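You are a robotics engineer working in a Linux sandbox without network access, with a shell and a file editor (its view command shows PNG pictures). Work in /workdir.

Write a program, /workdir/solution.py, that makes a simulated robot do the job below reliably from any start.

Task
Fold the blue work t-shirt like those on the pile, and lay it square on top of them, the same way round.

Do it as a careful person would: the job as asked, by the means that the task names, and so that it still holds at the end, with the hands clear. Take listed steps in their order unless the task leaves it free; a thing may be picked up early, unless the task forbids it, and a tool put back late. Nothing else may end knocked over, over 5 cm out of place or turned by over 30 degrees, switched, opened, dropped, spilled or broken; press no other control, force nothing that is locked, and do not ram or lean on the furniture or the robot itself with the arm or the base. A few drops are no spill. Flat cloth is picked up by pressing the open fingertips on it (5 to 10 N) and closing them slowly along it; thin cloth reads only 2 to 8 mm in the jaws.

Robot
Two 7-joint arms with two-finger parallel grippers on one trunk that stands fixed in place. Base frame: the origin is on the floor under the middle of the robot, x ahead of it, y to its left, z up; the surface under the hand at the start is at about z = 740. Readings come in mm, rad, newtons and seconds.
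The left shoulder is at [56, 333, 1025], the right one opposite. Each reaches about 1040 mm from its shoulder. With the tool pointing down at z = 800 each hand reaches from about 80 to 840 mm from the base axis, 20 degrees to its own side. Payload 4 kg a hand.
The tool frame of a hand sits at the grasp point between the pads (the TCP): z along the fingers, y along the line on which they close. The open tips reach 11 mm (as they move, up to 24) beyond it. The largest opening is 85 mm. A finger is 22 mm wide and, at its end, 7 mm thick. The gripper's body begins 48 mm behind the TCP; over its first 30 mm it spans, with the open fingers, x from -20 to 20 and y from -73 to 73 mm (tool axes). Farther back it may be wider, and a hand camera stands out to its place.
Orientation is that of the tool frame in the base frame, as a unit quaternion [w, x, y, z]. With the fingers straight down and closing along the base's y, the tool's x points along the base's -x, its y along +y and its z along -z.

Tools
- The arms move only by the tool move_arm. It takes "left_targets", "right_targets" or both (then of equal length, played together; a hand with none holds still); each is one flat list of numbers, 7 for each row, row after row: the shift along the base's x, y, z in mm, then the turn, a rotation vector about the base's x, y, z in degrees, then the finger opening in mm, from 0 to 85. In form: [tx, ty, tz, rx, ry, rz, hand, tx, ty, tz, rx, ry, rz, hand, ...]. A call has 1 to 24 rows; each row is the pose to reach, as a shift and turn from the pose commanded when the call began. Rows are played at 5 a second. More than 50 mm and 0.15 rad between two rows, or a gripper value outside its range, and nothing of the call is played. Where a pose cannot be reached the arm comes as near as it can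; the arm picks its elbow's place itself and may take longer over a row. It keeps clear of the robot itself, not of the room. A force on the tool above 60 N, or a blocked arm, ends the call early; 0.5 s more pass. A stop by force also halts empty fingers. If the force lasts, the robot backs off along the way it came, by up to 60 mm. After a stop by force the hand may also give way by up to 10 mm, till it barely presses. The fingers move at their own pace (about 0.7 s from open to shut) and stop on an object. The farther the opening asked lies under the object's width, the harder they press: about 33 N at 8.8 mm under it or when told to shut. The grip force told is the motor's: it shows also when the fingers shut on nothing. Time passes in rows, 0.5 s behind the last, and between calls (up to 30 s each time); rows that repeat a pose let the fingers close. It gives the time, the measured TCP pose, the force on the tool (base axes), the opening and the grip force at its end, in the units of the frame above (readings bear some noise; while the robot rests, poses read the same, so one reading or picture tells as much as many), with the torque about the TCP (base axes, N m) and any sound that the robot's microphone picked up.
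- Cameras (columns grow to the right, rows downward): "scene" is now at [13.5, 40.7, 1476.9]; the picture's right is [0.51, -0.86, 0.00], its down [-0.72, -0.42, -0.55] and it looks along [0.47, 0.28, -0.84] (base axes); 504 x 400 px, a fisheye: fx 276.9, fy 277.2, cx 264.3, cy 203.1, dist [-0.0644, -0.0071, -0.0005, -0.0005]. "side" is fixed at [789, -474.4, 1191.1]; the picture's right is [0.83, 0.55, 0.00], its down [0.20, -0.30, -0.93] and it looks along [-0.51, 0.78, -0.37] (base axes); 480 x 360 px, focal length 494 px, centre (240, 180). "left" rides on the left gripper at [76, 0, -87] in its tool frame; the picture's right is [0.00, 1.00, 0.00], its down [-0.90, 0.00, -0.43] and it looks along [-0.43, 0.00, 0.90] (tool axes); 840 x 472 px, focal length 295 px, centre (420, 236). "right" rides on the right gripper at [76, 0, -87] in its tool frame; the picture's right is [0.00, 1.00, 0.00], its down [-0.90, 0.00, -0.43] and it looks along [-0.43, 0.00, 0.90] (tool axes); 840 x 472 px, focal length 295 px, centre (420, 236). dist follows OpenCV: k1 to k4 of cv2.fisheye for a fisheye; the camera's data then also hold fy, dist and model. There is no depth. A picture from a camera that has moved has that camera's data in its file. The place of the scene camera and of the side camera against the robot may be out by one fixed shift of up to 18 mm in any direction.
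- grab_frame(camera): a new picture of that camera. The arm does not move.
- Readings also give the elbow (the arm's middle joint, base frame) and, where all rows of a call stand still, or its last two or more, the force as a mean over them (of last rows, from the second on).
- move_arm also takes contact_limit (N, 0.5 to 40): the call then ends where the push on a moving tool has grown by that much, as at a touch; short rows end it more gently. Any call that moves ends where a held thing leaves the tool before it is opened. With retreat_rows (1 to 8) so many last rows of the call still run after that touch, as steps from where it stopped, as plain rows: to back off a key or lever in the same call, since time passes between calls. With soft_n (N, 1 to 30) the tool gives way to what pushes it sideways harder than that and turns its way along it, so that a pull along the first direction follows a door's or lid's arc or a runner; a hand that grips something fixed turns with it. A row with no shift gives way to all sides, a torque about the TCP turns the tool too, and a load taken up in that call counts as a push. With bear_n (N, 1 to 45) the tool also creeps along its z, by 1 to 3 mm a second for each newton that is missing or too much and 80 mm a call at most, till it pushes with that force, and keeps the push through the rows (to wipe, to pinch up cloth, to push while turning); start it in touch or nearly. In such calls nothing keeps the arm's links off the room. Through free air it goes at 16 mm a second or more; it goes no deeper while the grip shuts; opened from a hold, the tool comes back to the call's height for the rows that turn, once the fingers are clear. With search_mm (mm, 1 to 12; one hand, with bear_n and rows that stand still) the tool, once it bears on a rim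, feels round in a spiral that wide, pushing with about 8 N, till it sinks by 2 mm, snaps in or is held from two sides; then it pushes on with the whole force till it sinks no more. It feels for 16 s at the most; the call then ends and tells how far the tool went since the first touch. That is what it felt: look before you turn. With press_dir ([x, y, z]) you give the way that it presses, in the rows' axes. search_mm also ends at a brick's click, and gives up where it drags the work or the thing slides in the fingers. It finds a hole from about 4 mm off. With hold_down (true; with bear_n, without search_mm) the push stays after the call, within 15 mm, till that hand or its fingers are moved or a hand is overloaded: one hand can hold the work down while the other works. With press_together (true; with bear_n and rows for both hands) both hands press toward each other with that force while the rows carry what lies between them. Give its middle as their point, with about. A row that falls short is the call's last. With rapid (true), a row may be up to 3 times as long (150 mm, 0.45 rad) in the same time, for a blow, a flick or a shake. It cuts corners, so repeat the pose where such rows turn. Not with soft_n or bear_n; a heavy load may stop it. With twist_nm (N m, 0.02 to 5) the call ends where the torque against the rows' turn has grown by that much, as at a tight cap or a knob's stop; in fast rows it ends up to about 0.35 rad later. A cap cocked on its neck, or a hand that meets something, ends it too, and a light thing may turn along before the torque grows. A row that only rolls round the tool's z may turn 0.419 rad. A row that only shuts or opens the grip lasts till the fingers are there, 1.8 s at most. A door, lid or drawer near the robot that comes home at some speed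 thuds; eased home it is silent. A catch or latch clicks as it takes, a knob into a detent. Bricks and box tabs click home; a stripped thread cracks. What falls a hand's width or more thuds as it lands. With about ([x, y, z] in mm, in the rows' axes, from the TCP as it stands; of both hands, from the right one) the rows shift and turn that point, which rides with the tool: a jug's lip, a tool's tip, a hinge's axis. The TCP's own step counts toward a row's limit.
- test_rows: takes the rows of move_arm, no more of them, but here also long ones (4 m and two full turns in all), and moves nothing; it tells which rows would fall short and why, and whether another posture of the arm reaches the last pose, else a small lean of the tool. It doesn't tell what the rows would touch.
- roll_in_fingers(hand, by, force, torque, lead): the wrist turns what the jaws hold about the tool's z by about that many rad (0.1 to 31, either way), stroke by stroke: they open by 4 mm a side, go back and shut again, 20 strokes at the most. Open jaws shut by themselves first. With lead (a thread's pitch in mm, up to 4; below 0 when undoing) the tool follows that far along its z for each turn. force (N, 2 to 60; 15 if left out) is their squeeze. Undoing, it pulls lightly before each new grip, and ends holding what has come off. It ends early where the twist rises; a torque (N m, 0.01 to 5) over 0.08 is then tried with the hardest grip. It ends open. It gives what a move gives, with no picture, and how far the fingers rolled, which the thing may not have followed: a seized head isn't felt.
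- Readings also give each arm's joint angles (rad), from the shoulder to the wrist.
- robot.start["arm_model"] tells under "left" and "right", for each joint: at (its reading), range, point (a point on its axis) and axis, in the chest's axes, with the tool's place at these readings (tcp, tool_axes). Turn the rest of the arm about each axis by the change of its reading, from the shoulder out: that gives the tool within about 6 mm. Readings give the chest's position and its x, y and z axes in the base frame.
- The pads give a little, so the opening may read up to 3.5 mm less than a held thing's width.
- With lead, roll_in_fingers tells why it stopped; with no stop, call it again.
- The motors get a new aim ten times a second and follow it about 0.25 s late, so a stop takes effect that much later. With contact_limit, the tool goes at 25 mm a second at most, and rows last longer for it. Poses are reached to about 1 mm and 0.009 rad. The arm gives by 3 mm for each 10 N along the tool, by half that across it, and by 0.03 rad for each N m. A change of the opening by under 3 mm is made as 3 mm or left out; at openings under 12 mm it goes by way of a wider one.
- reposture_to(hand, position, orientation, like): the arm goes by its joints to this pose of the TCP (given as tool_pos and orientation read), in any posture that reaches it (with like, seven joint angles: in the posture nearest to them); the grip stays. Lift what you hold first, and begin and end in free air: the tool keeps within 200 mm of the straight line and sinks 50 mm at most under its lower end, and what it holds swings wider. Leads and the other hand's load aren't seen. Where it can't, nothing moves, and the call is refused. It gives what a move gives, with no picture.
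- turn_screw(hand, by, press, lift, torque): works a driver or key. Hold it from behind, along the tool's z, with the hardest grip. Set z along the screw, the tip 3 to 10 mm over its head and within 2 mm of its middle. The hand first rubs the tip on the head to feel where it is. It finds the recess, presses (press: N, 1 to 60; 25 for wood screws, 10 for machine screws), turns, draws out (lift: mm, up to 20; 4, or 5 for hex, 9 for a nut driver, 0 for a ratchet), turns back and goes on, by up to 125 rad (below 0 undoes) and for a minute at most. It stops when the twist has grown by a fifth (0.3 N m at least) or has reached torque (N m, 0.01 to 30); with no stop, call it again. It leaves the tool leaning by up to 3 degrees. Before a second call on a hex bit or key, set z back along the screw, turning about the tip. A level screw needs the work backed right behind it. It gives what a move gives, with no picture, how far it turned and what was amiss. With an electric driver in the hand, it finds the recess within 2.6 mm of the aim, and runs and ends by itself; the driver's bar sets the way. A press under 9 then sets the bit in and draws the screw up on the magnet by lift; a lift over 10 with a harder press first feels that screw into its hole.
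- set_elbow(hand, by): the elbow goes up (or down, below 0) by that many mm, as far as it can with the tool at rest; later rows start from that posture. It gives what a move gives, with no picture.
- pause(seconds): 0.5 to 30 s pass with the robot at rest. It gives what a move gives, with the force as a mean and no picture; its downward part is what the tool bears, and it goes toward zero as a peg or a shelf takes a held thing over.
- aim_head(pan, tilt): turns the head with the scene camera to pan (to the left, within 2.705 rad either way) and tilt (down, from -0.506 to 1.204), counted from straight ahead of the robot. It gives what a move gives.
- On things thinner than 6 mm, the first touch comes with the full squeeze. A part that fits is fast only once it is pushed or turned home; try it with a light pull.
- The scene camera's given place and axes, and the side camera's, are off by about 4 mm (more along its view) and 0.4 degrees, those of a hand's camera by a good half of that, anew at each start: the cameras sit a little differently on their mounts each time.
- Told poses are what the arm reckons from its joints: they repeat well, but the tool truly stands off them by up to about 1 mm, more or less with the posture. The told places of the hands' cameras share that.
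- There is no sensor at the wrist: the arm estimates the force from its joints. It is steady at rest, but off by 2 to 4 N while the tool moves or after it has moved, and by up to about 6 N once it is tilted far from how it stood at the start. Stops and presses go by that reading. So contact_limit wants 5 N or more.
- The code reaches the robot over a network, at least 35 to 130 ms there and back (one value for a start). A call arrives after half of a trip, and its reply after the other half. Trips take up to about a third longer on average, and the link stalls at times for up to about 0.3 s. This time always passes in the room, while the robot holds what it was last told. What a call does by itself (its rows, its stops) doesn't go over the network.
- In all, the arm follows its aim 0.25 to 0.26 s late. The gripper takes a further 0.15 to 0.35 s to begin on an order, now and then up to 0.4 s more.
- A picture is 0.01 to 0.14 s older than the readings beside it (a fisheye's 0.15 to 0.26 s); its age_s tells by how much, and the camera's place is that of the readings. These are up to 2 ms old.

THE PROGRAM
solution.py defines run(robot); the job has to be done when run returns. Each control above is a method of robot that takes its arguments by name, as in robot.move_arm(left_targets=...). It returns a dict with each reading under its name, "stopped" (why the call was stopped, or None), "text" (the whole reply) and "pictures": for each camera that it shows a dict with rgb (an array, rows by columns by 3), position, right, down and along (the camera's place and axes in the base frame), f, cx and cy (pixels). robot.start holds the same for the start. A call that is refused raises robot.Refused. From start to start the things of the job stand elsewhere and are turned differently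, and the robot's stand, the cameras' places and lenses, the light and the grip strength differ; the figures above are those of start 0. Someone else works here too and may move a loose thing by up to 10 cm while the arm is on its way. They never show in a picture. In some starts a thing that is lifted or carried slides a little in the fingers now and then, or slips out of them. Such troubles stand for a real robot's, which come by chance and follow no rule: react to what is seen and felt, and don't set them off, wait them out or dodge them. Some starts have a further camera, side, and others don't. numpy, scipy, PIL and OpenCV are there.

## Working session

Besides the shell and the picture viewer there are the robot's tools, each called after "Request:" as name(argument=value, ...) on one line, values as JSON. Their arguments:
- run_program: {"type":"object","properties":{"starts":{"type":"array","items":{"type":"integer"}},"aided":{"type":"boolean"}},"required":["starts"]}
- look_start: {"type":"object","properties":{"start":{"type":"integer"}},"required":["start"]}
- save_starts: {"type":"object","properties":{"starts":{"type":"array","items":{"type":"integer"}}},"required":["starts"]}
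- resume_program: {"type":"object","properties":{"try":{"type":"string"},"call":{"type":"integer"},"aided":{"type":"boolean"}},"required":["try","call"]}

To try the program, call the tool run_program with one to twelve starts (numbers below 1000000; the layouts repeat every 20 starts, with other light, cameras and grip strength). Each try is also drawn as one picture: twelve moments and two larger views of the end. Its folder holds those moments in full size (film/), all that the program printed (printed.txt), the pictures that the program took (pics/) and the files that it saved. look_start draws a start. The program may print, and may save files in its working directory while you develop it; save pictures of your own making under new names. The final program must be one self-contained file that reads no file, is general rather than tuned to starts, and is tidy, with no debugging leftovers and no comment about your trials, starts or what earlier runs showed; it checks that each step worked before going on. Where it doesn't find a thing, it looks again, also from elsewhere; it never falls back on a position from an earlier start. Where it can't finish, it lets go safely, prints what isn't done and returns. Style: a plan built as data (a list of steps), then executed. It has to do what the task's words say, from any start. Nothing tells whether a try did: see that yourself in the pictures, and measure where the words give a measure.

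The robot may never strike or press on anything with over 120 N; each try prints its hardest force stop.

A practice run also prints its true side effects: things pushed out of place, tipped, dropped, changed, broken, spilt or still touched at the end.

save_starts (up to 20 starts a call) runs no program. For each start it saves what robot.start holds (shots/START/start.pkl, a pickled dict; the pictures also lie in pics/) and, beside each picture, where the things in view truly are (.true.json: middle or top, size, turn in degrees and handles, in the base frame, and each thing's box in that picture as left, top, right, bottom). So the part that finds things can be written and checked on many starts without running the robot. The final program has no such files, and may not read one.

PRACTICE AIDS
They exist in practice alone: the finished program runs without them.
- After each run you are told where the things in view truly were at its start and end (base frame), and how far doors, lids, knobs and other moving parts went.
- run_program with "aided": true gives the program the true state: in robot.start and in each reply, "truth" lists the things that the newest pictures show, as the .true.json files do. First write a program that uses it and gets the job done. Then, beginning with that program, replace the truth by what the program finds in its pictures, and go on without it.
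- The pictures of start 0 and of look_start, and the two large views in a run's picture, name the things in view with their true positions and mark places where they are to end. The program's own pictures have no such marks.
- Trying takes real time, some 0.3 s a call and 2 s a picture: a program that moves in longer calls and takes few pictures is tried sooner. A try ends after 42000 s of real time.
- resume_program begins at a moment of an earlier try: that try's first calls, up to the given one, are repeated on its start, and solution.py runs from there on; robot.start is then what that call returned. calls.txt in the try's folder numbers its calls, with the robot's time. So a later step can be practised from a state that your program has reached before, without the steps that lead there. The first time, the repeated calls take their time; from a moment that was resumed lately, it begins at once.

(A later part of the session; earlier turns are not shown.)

View /workdir/v/m_scene.png

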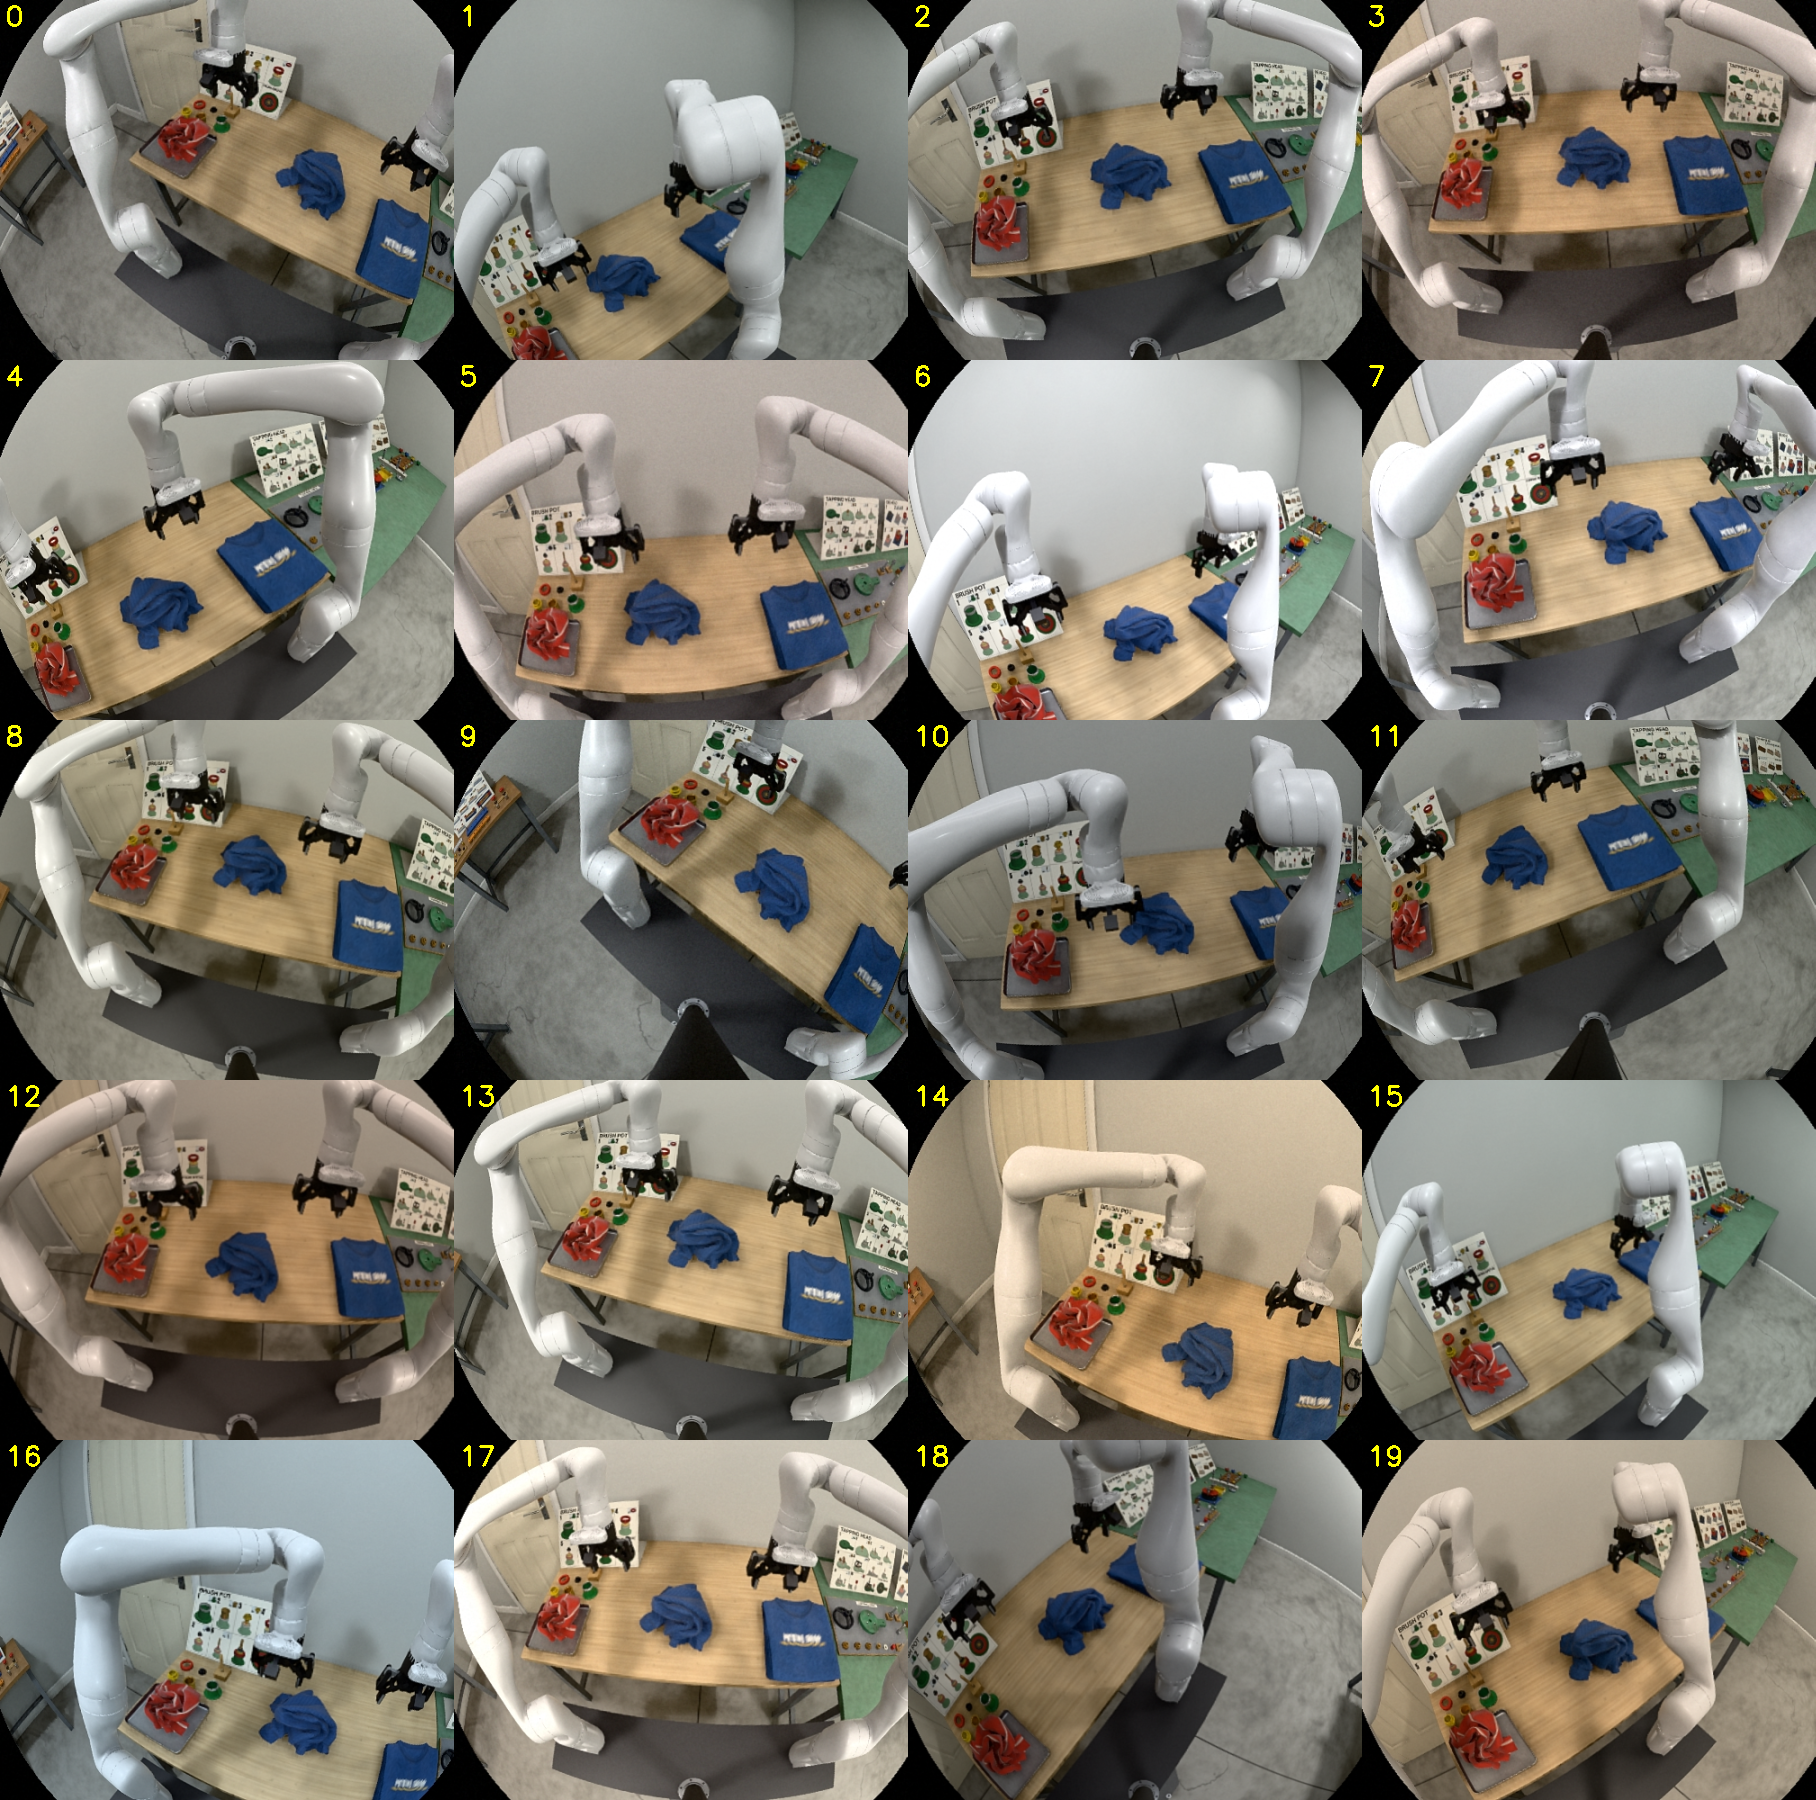

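View /workdir/v/m_right.png

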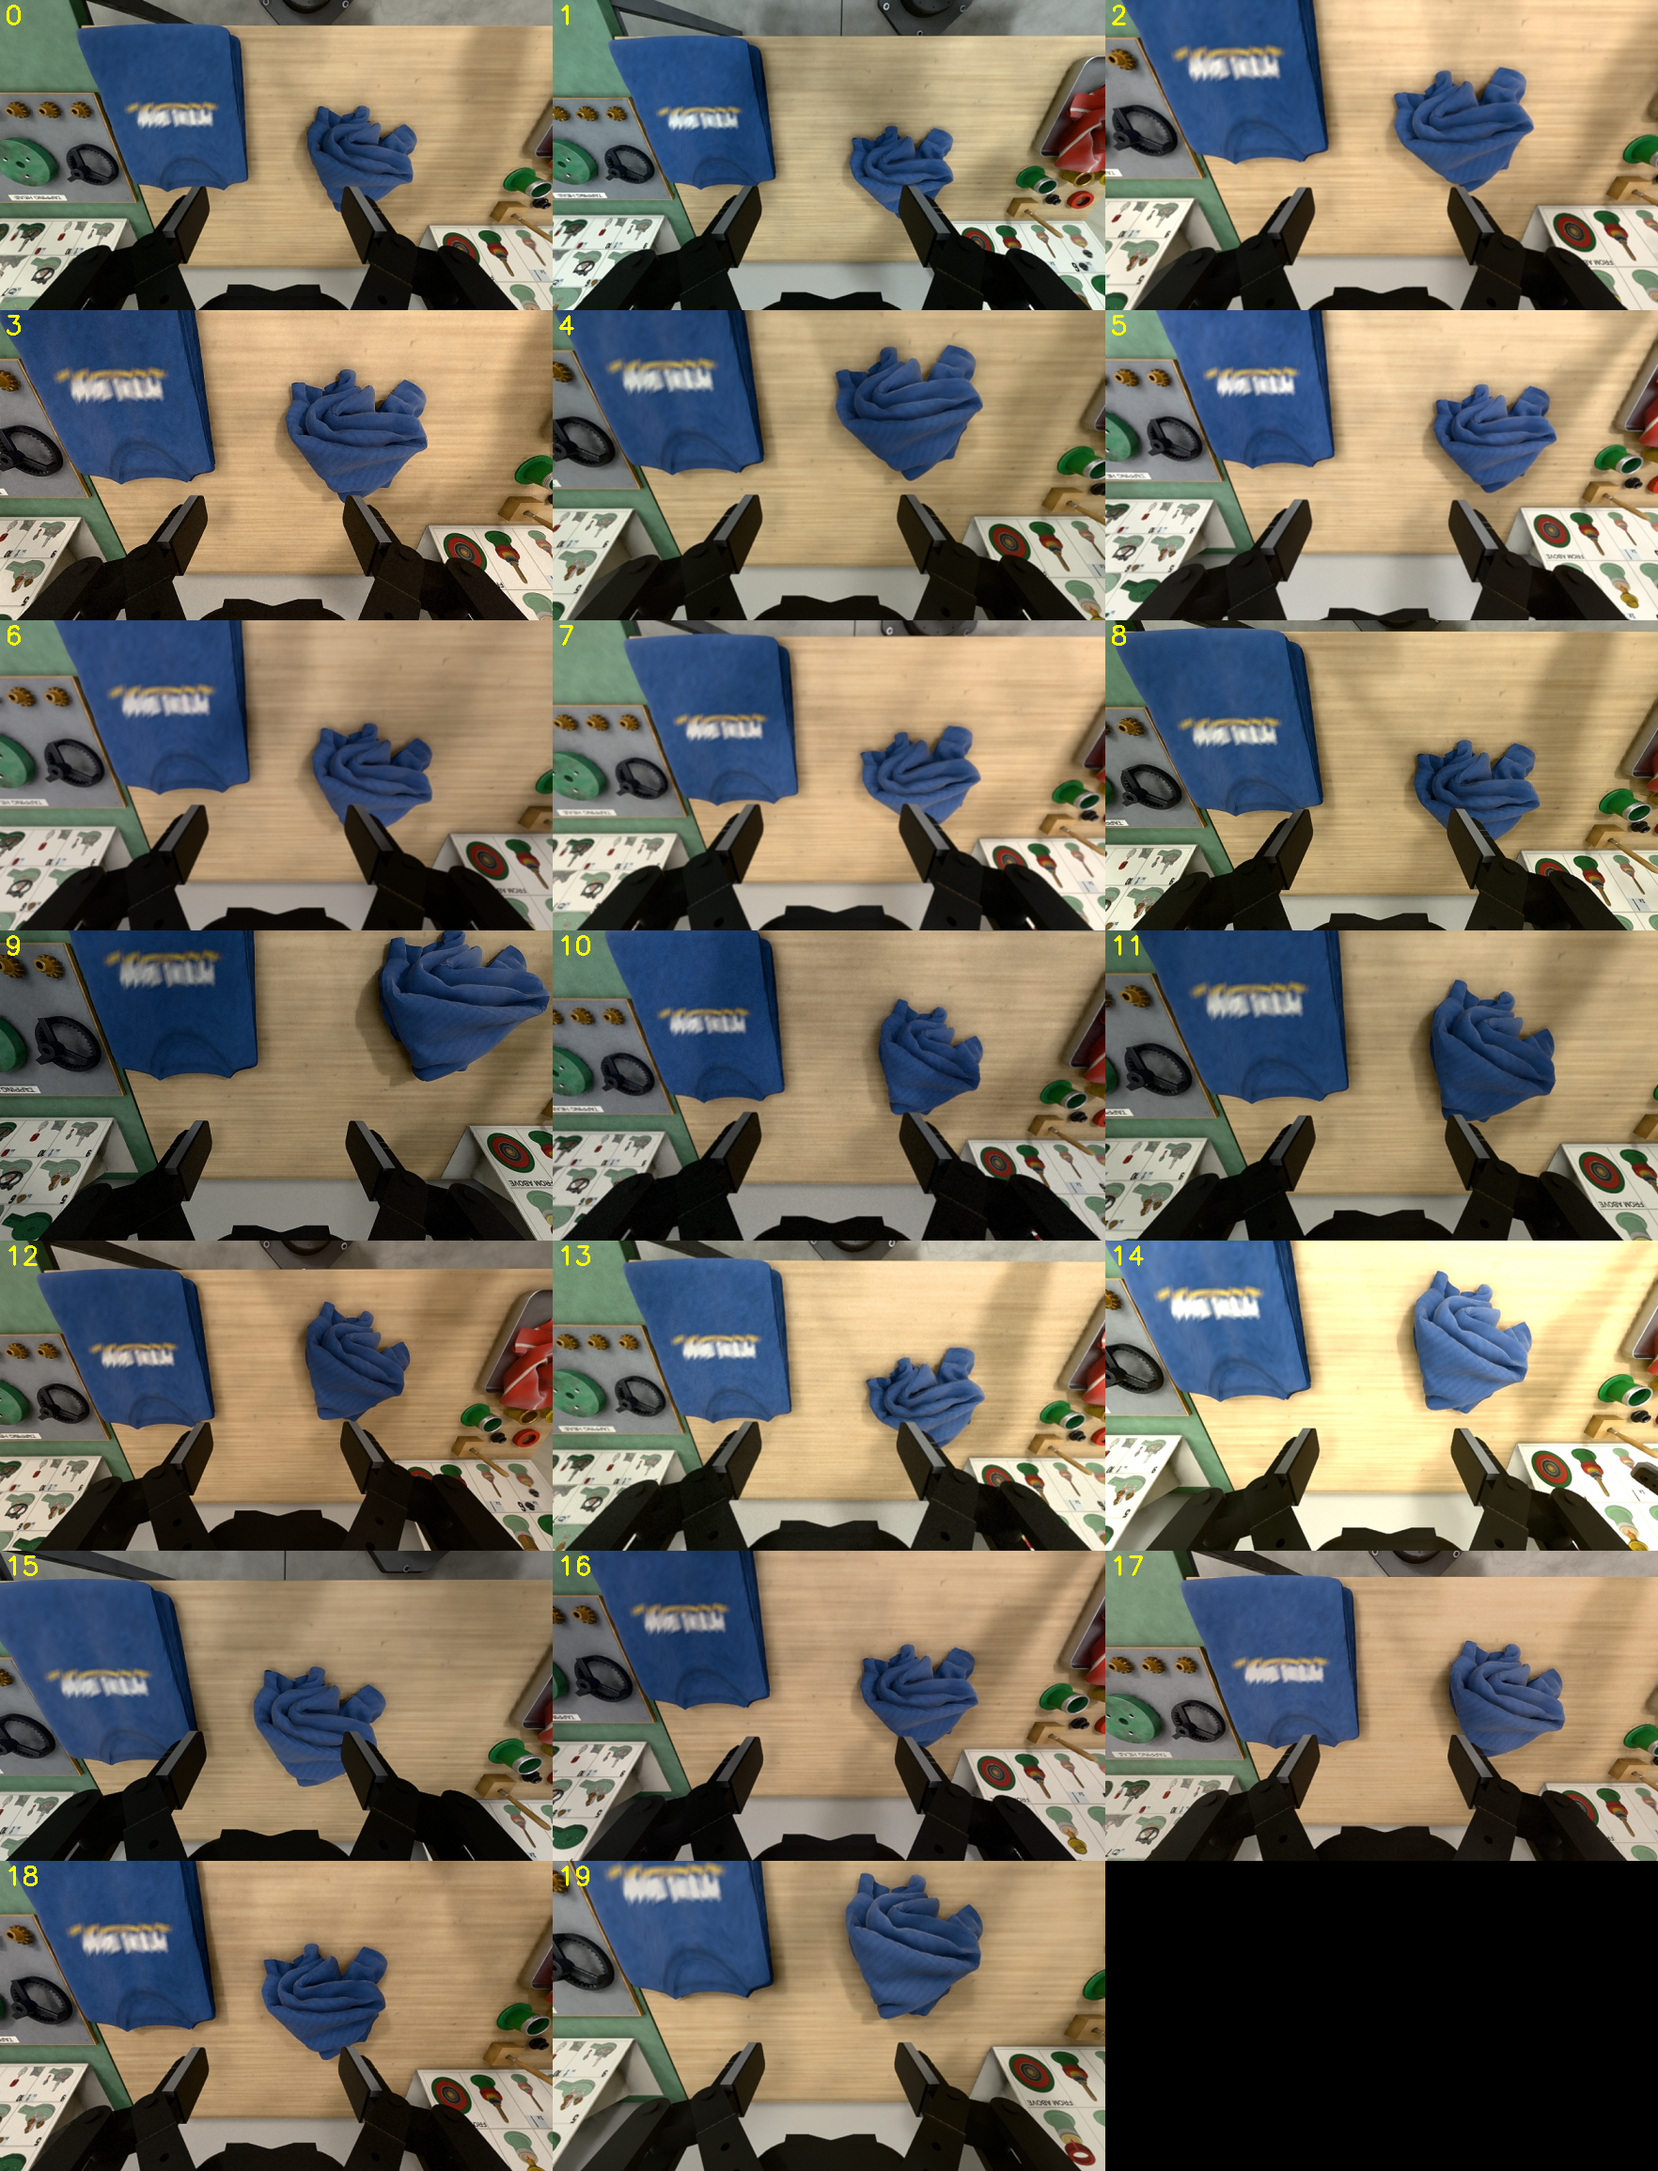

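```bash
mkdir -p /workdir/dev && cd /workdir/dev && cat > lib0.py <<'EOF'
import time, pickle
import numpy as np
import cv2
from scipy.spatial.transform import Rotation as Rot, Slerp

HANDS = ("left", "right")
DOWN = Rot.from_quat([0, 1, 0, 0])

def quat(q):
    return Rot.from_quat([q[1], q[2], q[3], q[0]])

def tool(z, y):
    z = np.array(z, float); z /= np.linalg.norm(z)
    y = np.array(y, float); y = y - z * (y @ z); y /= np.linalg.norm(y)
    return Rot.from_matrix(np.column_stack([np.cross(y, z), y, z]))

def yaw(deg):
    return Rot.from_euler("z", deg, degrees=True) * DOWN

class Rig:
    def __init__(s, robot):
        s.robot = robot
        s.last = robot.start
        s.pos, s.rot, s.grip = {}, {}, {}
        for h in HANDS:
            s.sync(h)
            w = s.last[h + "_grip_width"]
            s.grip[h] = 0.0 if w < 20 and s.last[h + "_finger_force"] > 5 else min(85.0, w)
        s.t0 = time.time()
        s.n = 0
    def sync(s, h):
        s.pos[h] = np.array(s.last[h + "_tool_pos"], float)
        s.rot[h] = quat(s.last[h + "_orientation"])
    def log(s, tag):
        r = s.last
        print(f"[{tag}] real {time.time()-s.t0:.0f} t {r['t']:.1f} stop {r['stopped']}", *(f"| {h[0]} {r[h+'_tool_pos']} F {r[h+'_wrist_force']} w {r[h+'_grip_width']} g {r[h+'_finger_force']}" for h in HANDS), flush=True)
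    def truth(s):
        for t in s.last.get("truth", []) or []:
            if "work" in t["name"]:
                print("   truth", {k: v for k, v in t.items() if k not in ("name", "box")})
    def go(s, left=None, right=None, step=45.0, turn=0.13, rows=1, hold=0, tag="go", **kw):
        """left/right: (pos, rot, grip) or list of them; None keeps."""
        ways = {h: (w if isinstance(w, list) else [w]) for h, w in (("left", left), ("right", right)) if w is not None}
        n = max(len(w) for w in ways.values())
        cur = {h: (s.pos[h], s.rot[h], s.grip[h]) for h in ways}
        track = {h: [] for h in ways}
        for i in range(n):
            nxt = {}
            k = rows
            for h, w in ways.items():
                p, r, g = w[min(i, len(w) - 1)]
                c = cur[h]
                nxt[h] = (c[0] if p is None else np.array(p, float), c[1] if r is None else r, c[2] if g is None else float(g))
                k = max(k, int(np.ceil(np.linalg.norm(nxt[h][0] - c[0]) / step)), int(np.ceil((nxt[h][1] * c[1].inv()).magnitude() / turn)))
            for h in ways:
                a, b = cur[h], nxt[h]
                rv = (b[1] * a[1].inv()).as_rotvec()
                for j in range(1, k + 1):
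                    u = j / k
                    track[h].append((a[0] + u * (b[0] - a[0]), Rot.from_rotvec(u * rv) * a[1], a[2] + u * (b[2] - a[2])))
            cur = nxt
        for h in ways:
            track[h] += [track[h][-1]] * hold
        total = len(next(iter(track.values())))
        for i in range(0, total, 24):
            args = {}
            for h in ways:
                flat = []
                for p, r, g in track[h][i:i + 24]:
                    flat += list(p - s.pos[h]) + list(np.degrees((r * s.rot[h].inv()).as_rotvec())) + [min(85.0, max(0.0, g))]
                args[h + "_targets"] = [round(float(v), 3) for v in flat]
            s.last = s.robot.move_arm(**args, **kw)
            for h in ways:
                s.pos[h], s.rot[h], s.grip[h] = track[h][min(i + 23, total - 1)]
                err = np.linalg.norm(np.array(s.last[h + "_tool_pos"]) - s.pos[h])
                if s.last["stopped"] or "bear_n" in kw or err > 8:
                    if err > 8 and not s.last["stopped"] and "bear_n" not in kw:
                        print("   SHORT", h, round(err, 1), s.last["text"][:400])
                    s.sync(h)
            s.log(tag)
            if s.last["stopped"]:
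                break
        return s.last
    def pic(s, cam, name=None):
        r = s.robot.grab_frame(camera=cam)
        s.last = {**s.last, **r}
        return r["pictures"][cam]
    def head(s, pan, tilt):
        s.last = s.robot.aim_head(pan=pan, tilt=tilt)
EOF
cat > mk.sh <<'EOF'
#!/bin/bash
cat "$@" > /workdir/solution.py
EOF
chmod +x mk.sh
cat > e1.py <<'EOF'

def run(robot):
    g = Rig(robot)
    print(robot.start.keys())
    g.head(0, 0.9); g.log("head"); print(g.last["text"], g.last["pictures"].keys())
    t = [t for t in robot.start["truth"] if "work" in t["name"]][0]
    c = np.array(t["centre"])
    g.go(right=([c[0] + 0, c[1], 960], DOWN, 85)); print(g.last["text"], g.last["pictures"].keys())
    g.pic("right"); g.log("pic")
    g.go(right=([c[0] + 30, c[1], 800], DOWN, 85), step=30)
    g.go(right=(None, None, 0), rows=4, hold=3)
    g.go(right=([c[0] - 50, c[1], 1250], DOWN, 0))
    g.head(0, 0.6)
    g.pic("scene"); g.truth(); g.pic("side"); g.log("pic")
    g.last = robot.pause(seconds=3); g.log("pause")
    g.pic("scene"); g.truth(); g.log("pic")
EOF
./mk.sh lib0.py e1.py
```

```text
(no output)
```

Request:
run_program(starts=[0], aided=true)

```text
start 0: the program ran to its end; ended at 19 s after 11 calls; force stops 0; side effects: work tee is still touched; picture: runs/002_start0/film.png
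truly, at the start (base frame, mm): blue work t-shirt middle [571.0, 43.0, 777.0], its own corners (two of the hem, then the upper outer ends) [[466.0, 22.0, 742.0], [571.0, 77.0, 742.0], [502.0, 172.0, 741.0], [513.0, -3.0, 741.0]], the middle of its top edge [696.0, 124.0, 742.0], 14% lying open; folded blue t-shirt middle [481.0, -352.0, 769.0], turned -89.0 degrees; folded blue t-shirt middle [498.0, -347.0, 749.0], turned -91.0 degrees; red towel middle [482.0, 597.0, 767.0], its own corners [[453.0, 618.0, 745.0], [409.0, 495.0, 745.0], [559.0, 553.0, 768.0], [577.0, 715.0, 741.0]], 25% lying open; brush pot middle [636.0, 495.0, 765.0], turned -90.0 degrees; steel tray middle [447.0, 587.0, 752.0], turned -90.0 degrees
truly, at the end (base frame, mm): blue work t-shirt middle [526.0, 31.0, 989.0], its own corners (two of the hem, then the upper outer ends) [[430.0, 9.0, 864.0], [533.0, 30.0, 936.0], [536.0, 90.0, 838.0], [470.0, -27.0, 813.0]], the middle of its top edge [594.0, -14.0, 853.0], 9% lying open; red towel middle [482.0, 597.0, 767.0], its own corners [[453.0, 618.0, 745.0], [409.0, 495.0, 745.0], [559.0, 553.0, 768.0], [577.0, 715.0, 741.0]], 25% lying open; brush pot middle [636.0, 495.0, 765.0], turned -90.0 degrees; steel tray middle [447.0, 587.0, 752.0], turned -90.0 degrees
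.8]
right_moment: [-0.01, -0.13, -0.04]
right_grip_width: 85.3
right_finger_force: 0.0
right_joint angles: [0.436, 0.932, -0.599, 0.773, 0.469, 1.538, 2.3]
right_elbow: [367.1, -193.8, 1277.8]
right joints allow a turn about the tool's z of: [5.76, -0.873]
chest position: [-0.0, 0.2, 1024.7]
chest axes: [[1.0, 0.0, 0.0], [0.0, 1.0, -0.0001], [0.0, 0.0001, 1.0]]
head pan, tilt: [0.0, 0.902] dict_keys([])
[pic] real 2 t 3.2 stop None | l [437.4, 323.0, 1096.4] F [0.9, -0.2, -1.8] w 85.3 g 0.0 | r [571.2, 43.6, 959.8] F [0.5, 0.4, 1.8] w 85.3 g 0.0
[go] real 11 t 5.0 stop None | l [437.4, 323.0, 1096.4] F [1.0, 0.0, -2.3] w 85.3 g 0.1 | r [601.5, 43.1, 800.6] F [-0.8, -0.7, 1.3] w 85.3 g 0.3
[go] real 87 t 9.6 stop None | l [437.4, 323.0, 1096.4] F [0.7, 0.1, -2.3] w 85.3 g 0.1 | r [600.7, 42.6, 801.1] F [0.6, 0.2, 1.8] w 9.7 g 29.3
   SHORT right 125.9 t: 13.7
left_tool_pos: [437.4, 323.0, 1096.4]
left_orientation: [0.001, -0.001, 1.0, -0.001]
left_wrist_force: [0.9, 0.1, -1.7]
left_moment: [-0.01, 0.07, -0.1]
left_grip_width: 85.3
left_finger_force: 0.0
left_joint angles: [-0.913, 0.552, -1.555, 1.501, 0.553, 1.62, 2.532]
left_elbow: [181.9, 507.1, 1385.9]
right_tool_pos: [541.4, 41.8, 1125.8]
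right_orientation: [0.005, -0.001, 1.0, 0.001]
righ
[go] real 147 t 13.7 stop None | l [437.4, 323.0, 1096.4] F [0.9, 0.1, -1.7] w 85.3 g 0.0 | r [541.4, 41.8, 1125.8] F [-1.4, -1.0, -0.1] w 9.2 g 27.6
   truth {'centre': [526.0, 32.0, 989.0], 'corners': [[403.0, 1.0, 937.0], [550.0, -60.0, 853.0], [620.0, 44.0, 915.0], [489.0, 115.0, 1090.0]], 'top_z': 1150.0, 'own_corners': [[430.0, 9.0, 864.0], [533.0, 30.0, 936.0], [535.0, 90.0, 838.0], [469.0, -27.0, 813.0]], 'lies_open': 0.09, 'neck': [594.0, -14.0, 853.0]}
[pic] real 166 t 14.9 stop None | l [437.4, 323.0, 1096.4] F [1.1, 0.2, -1.6] w 85.3 g 0.1 | r [541.5, 41.7, 1125.5] F [-1.4, -1.0, 0.0] w 9.2 g 27.8
[pause] real 213 t 18.6 stop None | l [437.4, 323.0, 1096.4] F [1.0, 0.0, -1.6] w 85.3 g 0.1 | r [541.5, 41.7, 1125.6] F [-1.4, -1.0, 0.0] w 9.2 g 27.9
   truth {'centre': [526.0, 31.0, 989.0], 'corners': [[403.0, 1.0, 937.0], [551.0, -60.0, 854.0], [621.0, 44.0, 915.0], [501.0, 116.0, 1084.0]], 'top_z': 1150.0, 'own_corners': [[430.0, 9.0, 864.0], [533.0, 30.0, 936.0], [536.0, 90.0, 838.0], [470.0, -27.0, 813.0]], 'lies_open': 0.09, 'neck': [594.0, -14.0, 853.0]}
[pic] real 214 t 18.6 stop None | l [437.4, 323.0, 1096.4] F [1.0, 0.0, -1.6] w 85.3 g 0.1 | r [541.5, 41.7, 1125.6] F [-1.4, -1.0, 0.0] w 9.2 g 27.9
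```

```bash
cd /workdir; ls -R runs/002_start0; cat runs/002_start0/calls.txt; head -c 2500 runs/002_start0/printed.txt
```

```text
runs/002_start0:
calls.txt
film
film.png
pics
printed.txt
solution.py

runs/002_start0/film:
00_0s.png
01_0s.png
02_10s.png
03_10s.png
04_15s.png
05_15s.png
06_15s.png
07_15s.png
08_19s.png
09_19s.png
10_19s.png
11_19s.png

runs/002_start0/pics:
000_left.json
000_left.png
000_right.json
000_right.png
000_scene.json
000_scene.png
000_side.json
000_side.png
003_right.json
003_right.png
010_scene.json
010_scene.png
011_side.json
011_side.png
013_scene.json
013_scene.png
1 1.4 s aim_head
2 3.2 s move_arm
3 3.2 s grab_frame
4 5.0 s move_arm
5 9.6 s move_arm
6 13.7 s move_arm
7 14.9 s aim_head
8 15.0 s grab_frame
9 15.1 s grab_frame
10 18.6 s pause
11 18.7 s grab_frame
dict_keys(['stopped', 'text', 't', 'left_tool_pos', 'left_orientation', 'left_wrist_force', 'left_moment', 'left_grip_width', 'left_finger_force', 'left_joint angles', 'left_elbow', 'right_tool_pos', 'right_orientation', 'right_wrist_force', 'right_moment', 'right_grip_width', 'right_finger_force', 'right_joint angles', 'right_elbow', 'chest position', 'chest axes', 'head pan, tilt', 'truth', 'pictures', 'arm_model'])
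[head] real 1 t 1.4 stop None | l [437.4, 323.0, 1096.4] F [0.1, 0.0, 0.2] w 85.3 g 0.1 | r [438.0, -140.1, 1084.0] F [-0.1, -0.3, 0.3] w 85.3 g 0.0
t: 1.4
left_tool_pos: [437.4, 323.0, 1096.4]
left_orientation: [0.001, -0.001, 1.0, -0.001]
left_wrist_force: [0.1, 0.0, 0.2]
left_moment: [0.0, 0.03, -0.01]
left_grip_width: 85.3
left_finger_force: 0.1
left_joint angles: [-0.913, 0.552, -1.555, 1.501, 0.553, 1.62, 2.532]
left_elbow: [181.9, 507.0, 1386.2]
right_tool_pos: [438.0, -140.1, 1084.0]
right_orientation: [0.0, 0.0, 1.0, 0.0]
right_wrist_force: [-0.1, -0.3, 0.3]
right_moment: [0.04, -0.02, 0.02]
right_grip_width: 85.3
right_finger_force: 0.0
right_joint angles: [-0.044, 0.351, -0.738, 1.403, 0.234, 1.477, 2.457]
right_elbow: [200.0, -343.0, 1422.1]
chest position: [-0.0, 0.1, 1024.7]
chest axes: [[1.0, 0.0, 0.0], [0.0, 1.0, 0.0], [0.0, 0.0, 1.0]]
head pan, tilt: [0.002, 0.902] dict_keys([])
[go] real 2 t 3.2 stop None | l [437.4, 323.0, 1096.4] F [0.9, -0.2, -1.8] w 85.3 g 0.0 | r [571.2, 43.6, 959.8] F [0.5, 0.4, 1.8] w 85.3 g 0.0
t: 3.2
left_tool_pos: [437.4, 323.0, 1096.4]
left_orientation: [0.001, -0.001, 1.0, 0.0]
left_wrist_force: [0.9, -0.2, -1.8]
left_moment: [0.03, 0.13, -0.12]
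left_grip_width: 85.3
left_finger_force: 0.0
left_joint angles: [-0.913, 0.552, -1.555, 1.501, 0.553, 1.62, 2.532]
left_elbow: [182.1, 507.1, 1387.0]
right_tool_pos: [571.2, 43.6, 959.8]
right_orientation: [-0.002, 0.0, 1.0, -0.001]
right_wrist_force: [0.5, 0.4, 1.8]
right_moment: [-0.01, -0.13, -0.04]
right_grip_width: 85.3
right_finger_force: 0.0
right_joint angles: [0.436, 0.932, -0.599, 0.773, 0.469, 1.538, 2.3]
right_elbow: [367.1, -193.8, 1277.8]
right joints allow a turn about the tool's z of: [5.76, -0.873]
chest position: [-0.0, 0.2, 1024.7]
chest axes: [[1.0, 0.0, 0.0], [0.0, 1.0, -0.0001], [0.0, 0.0001, 1.0]]
head pan, tilt: [0.0, 0.902] dict_keys([])
[pic] real 2 t 3.2 stop None | l [437.4, 323.0, 1096.4] F [0.9, -0.2, -1.8] w 85.3 g 0.0 | r [571.2, 43.6, 959.8] F [0.5, 0.4, 1.8] w 85.3 g 0.0
[go] real 11 t 5.0 stop None | l [437.4, 323.0, 109
```

View /workdir/runs/002_start0/film.png

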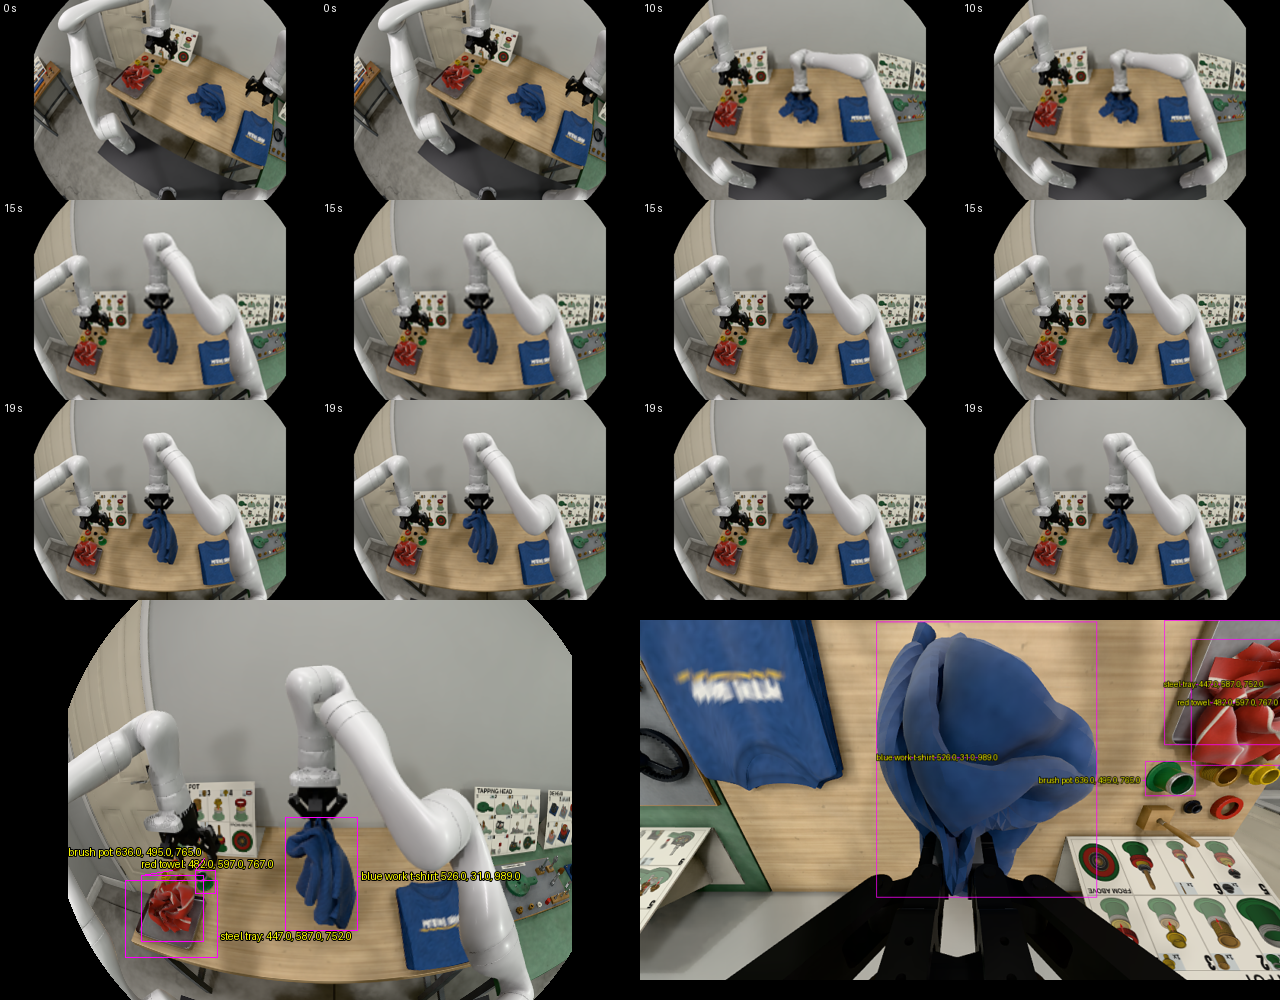

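```bash
cd /workdir; cat > dev/mont.py <<'EOF'
import sys,cv2,numpy as np,glob,os
def mont(files,out,n=3,w=600,labels=None):
    ims=[]
    for i,f in enumerate(files):
        im=cv2.imread(f) if isinstance(f,str) else f
        im=cv2.resize(im,(w,int(im.shape[0]*w/im.shape[1])),interpolation=cv2.INTER_AREA if im.shape[1]>w else cv2.INTER_CUBIC)
        lab=labels[i] if labels else (('/'.join(f.split('/')[-3::2])) if isinstance(f,str) else str(i))
        cv2.putText(im,lab,(4,16),0,0.5,(0,0,0),3);cv2.putText(im,lab,(4,16),0,0.5,(0,255,255),1)
        ims.append(im)
    rows=[]
    for k in range(0,len(ims),n):
        r=ims[k:k+n];h=max(i.shape[0] for i in r)
        r=[np.pad(i,((0,h-i.shape[0]),(0,0),(0,0))) for i in r]
        while len(r)<n: r.append(r[0]*0)
        rows.append(np.hstack(r))
    cv2.imwrite(out,np.vstack(rows))
if __name__=='__main__':
    mont(sys.argv[3:],'/workdir/v/m.png',int(sys.argv[1]),int(sys.argv[2]))
EOF
python3 dev/mont.py 2 840 runs/002_start0/pics/003_right.png runs/002_start0/pics/011_side.png
```

```text
(no output)
```

View /workdir/v/m.png

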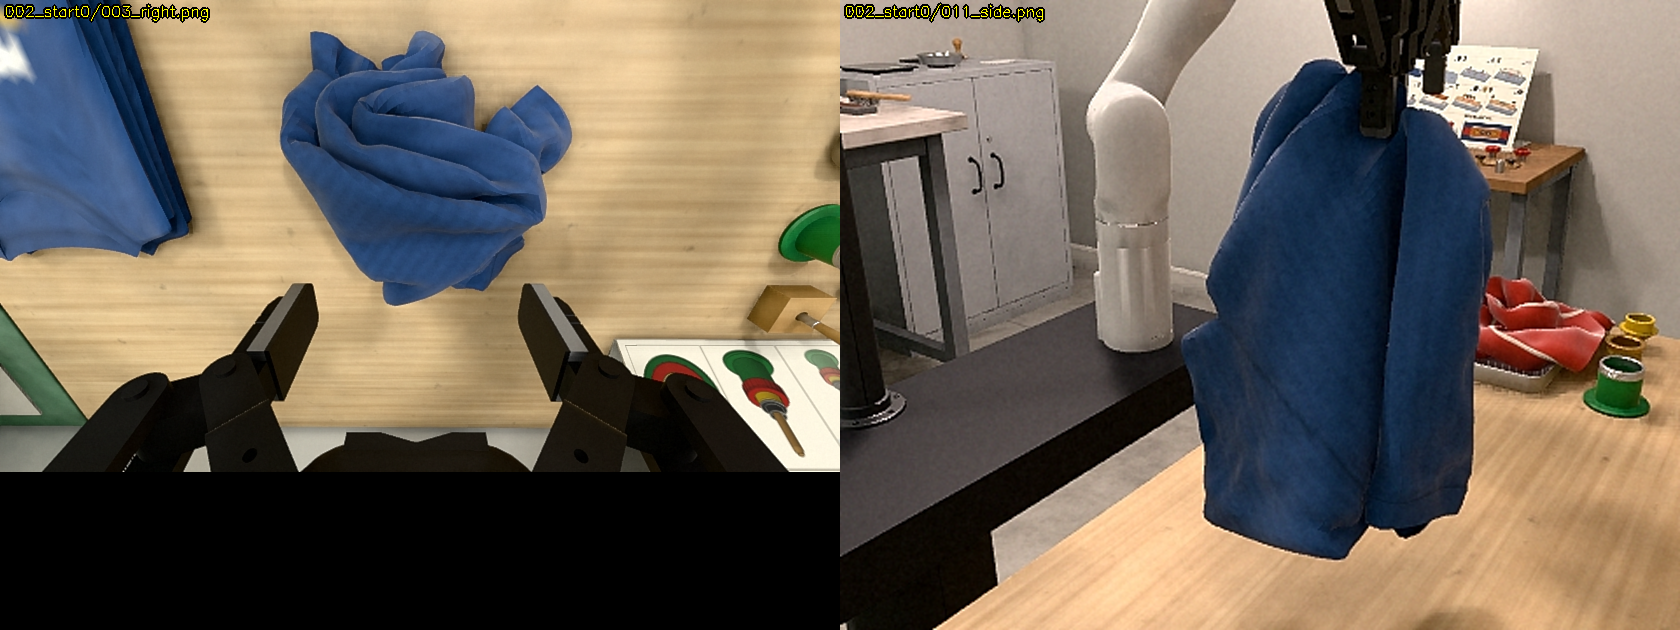

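```bash
cd /workdir/dev; cat > e2.py <<'EOF'

def run(robot):
    g = Rig(robot)
    t = [t for t in robot.start["truth"] if "work" in t["name"]][0]
    c = np.array(t["centre"])
    which = {571: 2, 559: 0, 497: 4, 537: 3}[int(c[0])]
    pts = t["own_corners"] + [t["neck"]]
    p = np.array(pts[which])
    if which == 3:
        p = np.array(t["corners"][0])
    d = (c - p)[:2]; d /= np.linalg.norm(d)
    p[:2] += 10 * d
    h = "left" if which in (2, 4) else "right"
    g.head(0, 0.55)
    g.go(**{h: ([p[0], p[1], 880], DOWN, 50)})
    g.pic(h)
    g.go(**{h: ([p[0], p[1], 775], DOWN, 50)})
    g.go(**{h: ([p[0], p[1], 745], DOWN, 50)}, contact_limit=6)
    g.go(**{h: (None, None, 0)}, rows=4, bear_n=6)
    s = 1 if h == "left" else -1
    up = tool([1, -s * 0.8, 0], [s * 0.8, 1, 0])
    g.go(**{h: [([p[0], p[1], 1000], DOWN, 0), ([520, 0, 1350], tool([1, -s * 0.8, -1.5], [s * 0.8, 1, 0]), 0), ([500, 0, 1680], up, 0)]})
    g.pic("scene"); g.truth(); g.pic("side"); g.log("pic")
    print(g.last["text"])
EOF
./mk.sh lib0.py e2.py
```

```text
(no output)
```

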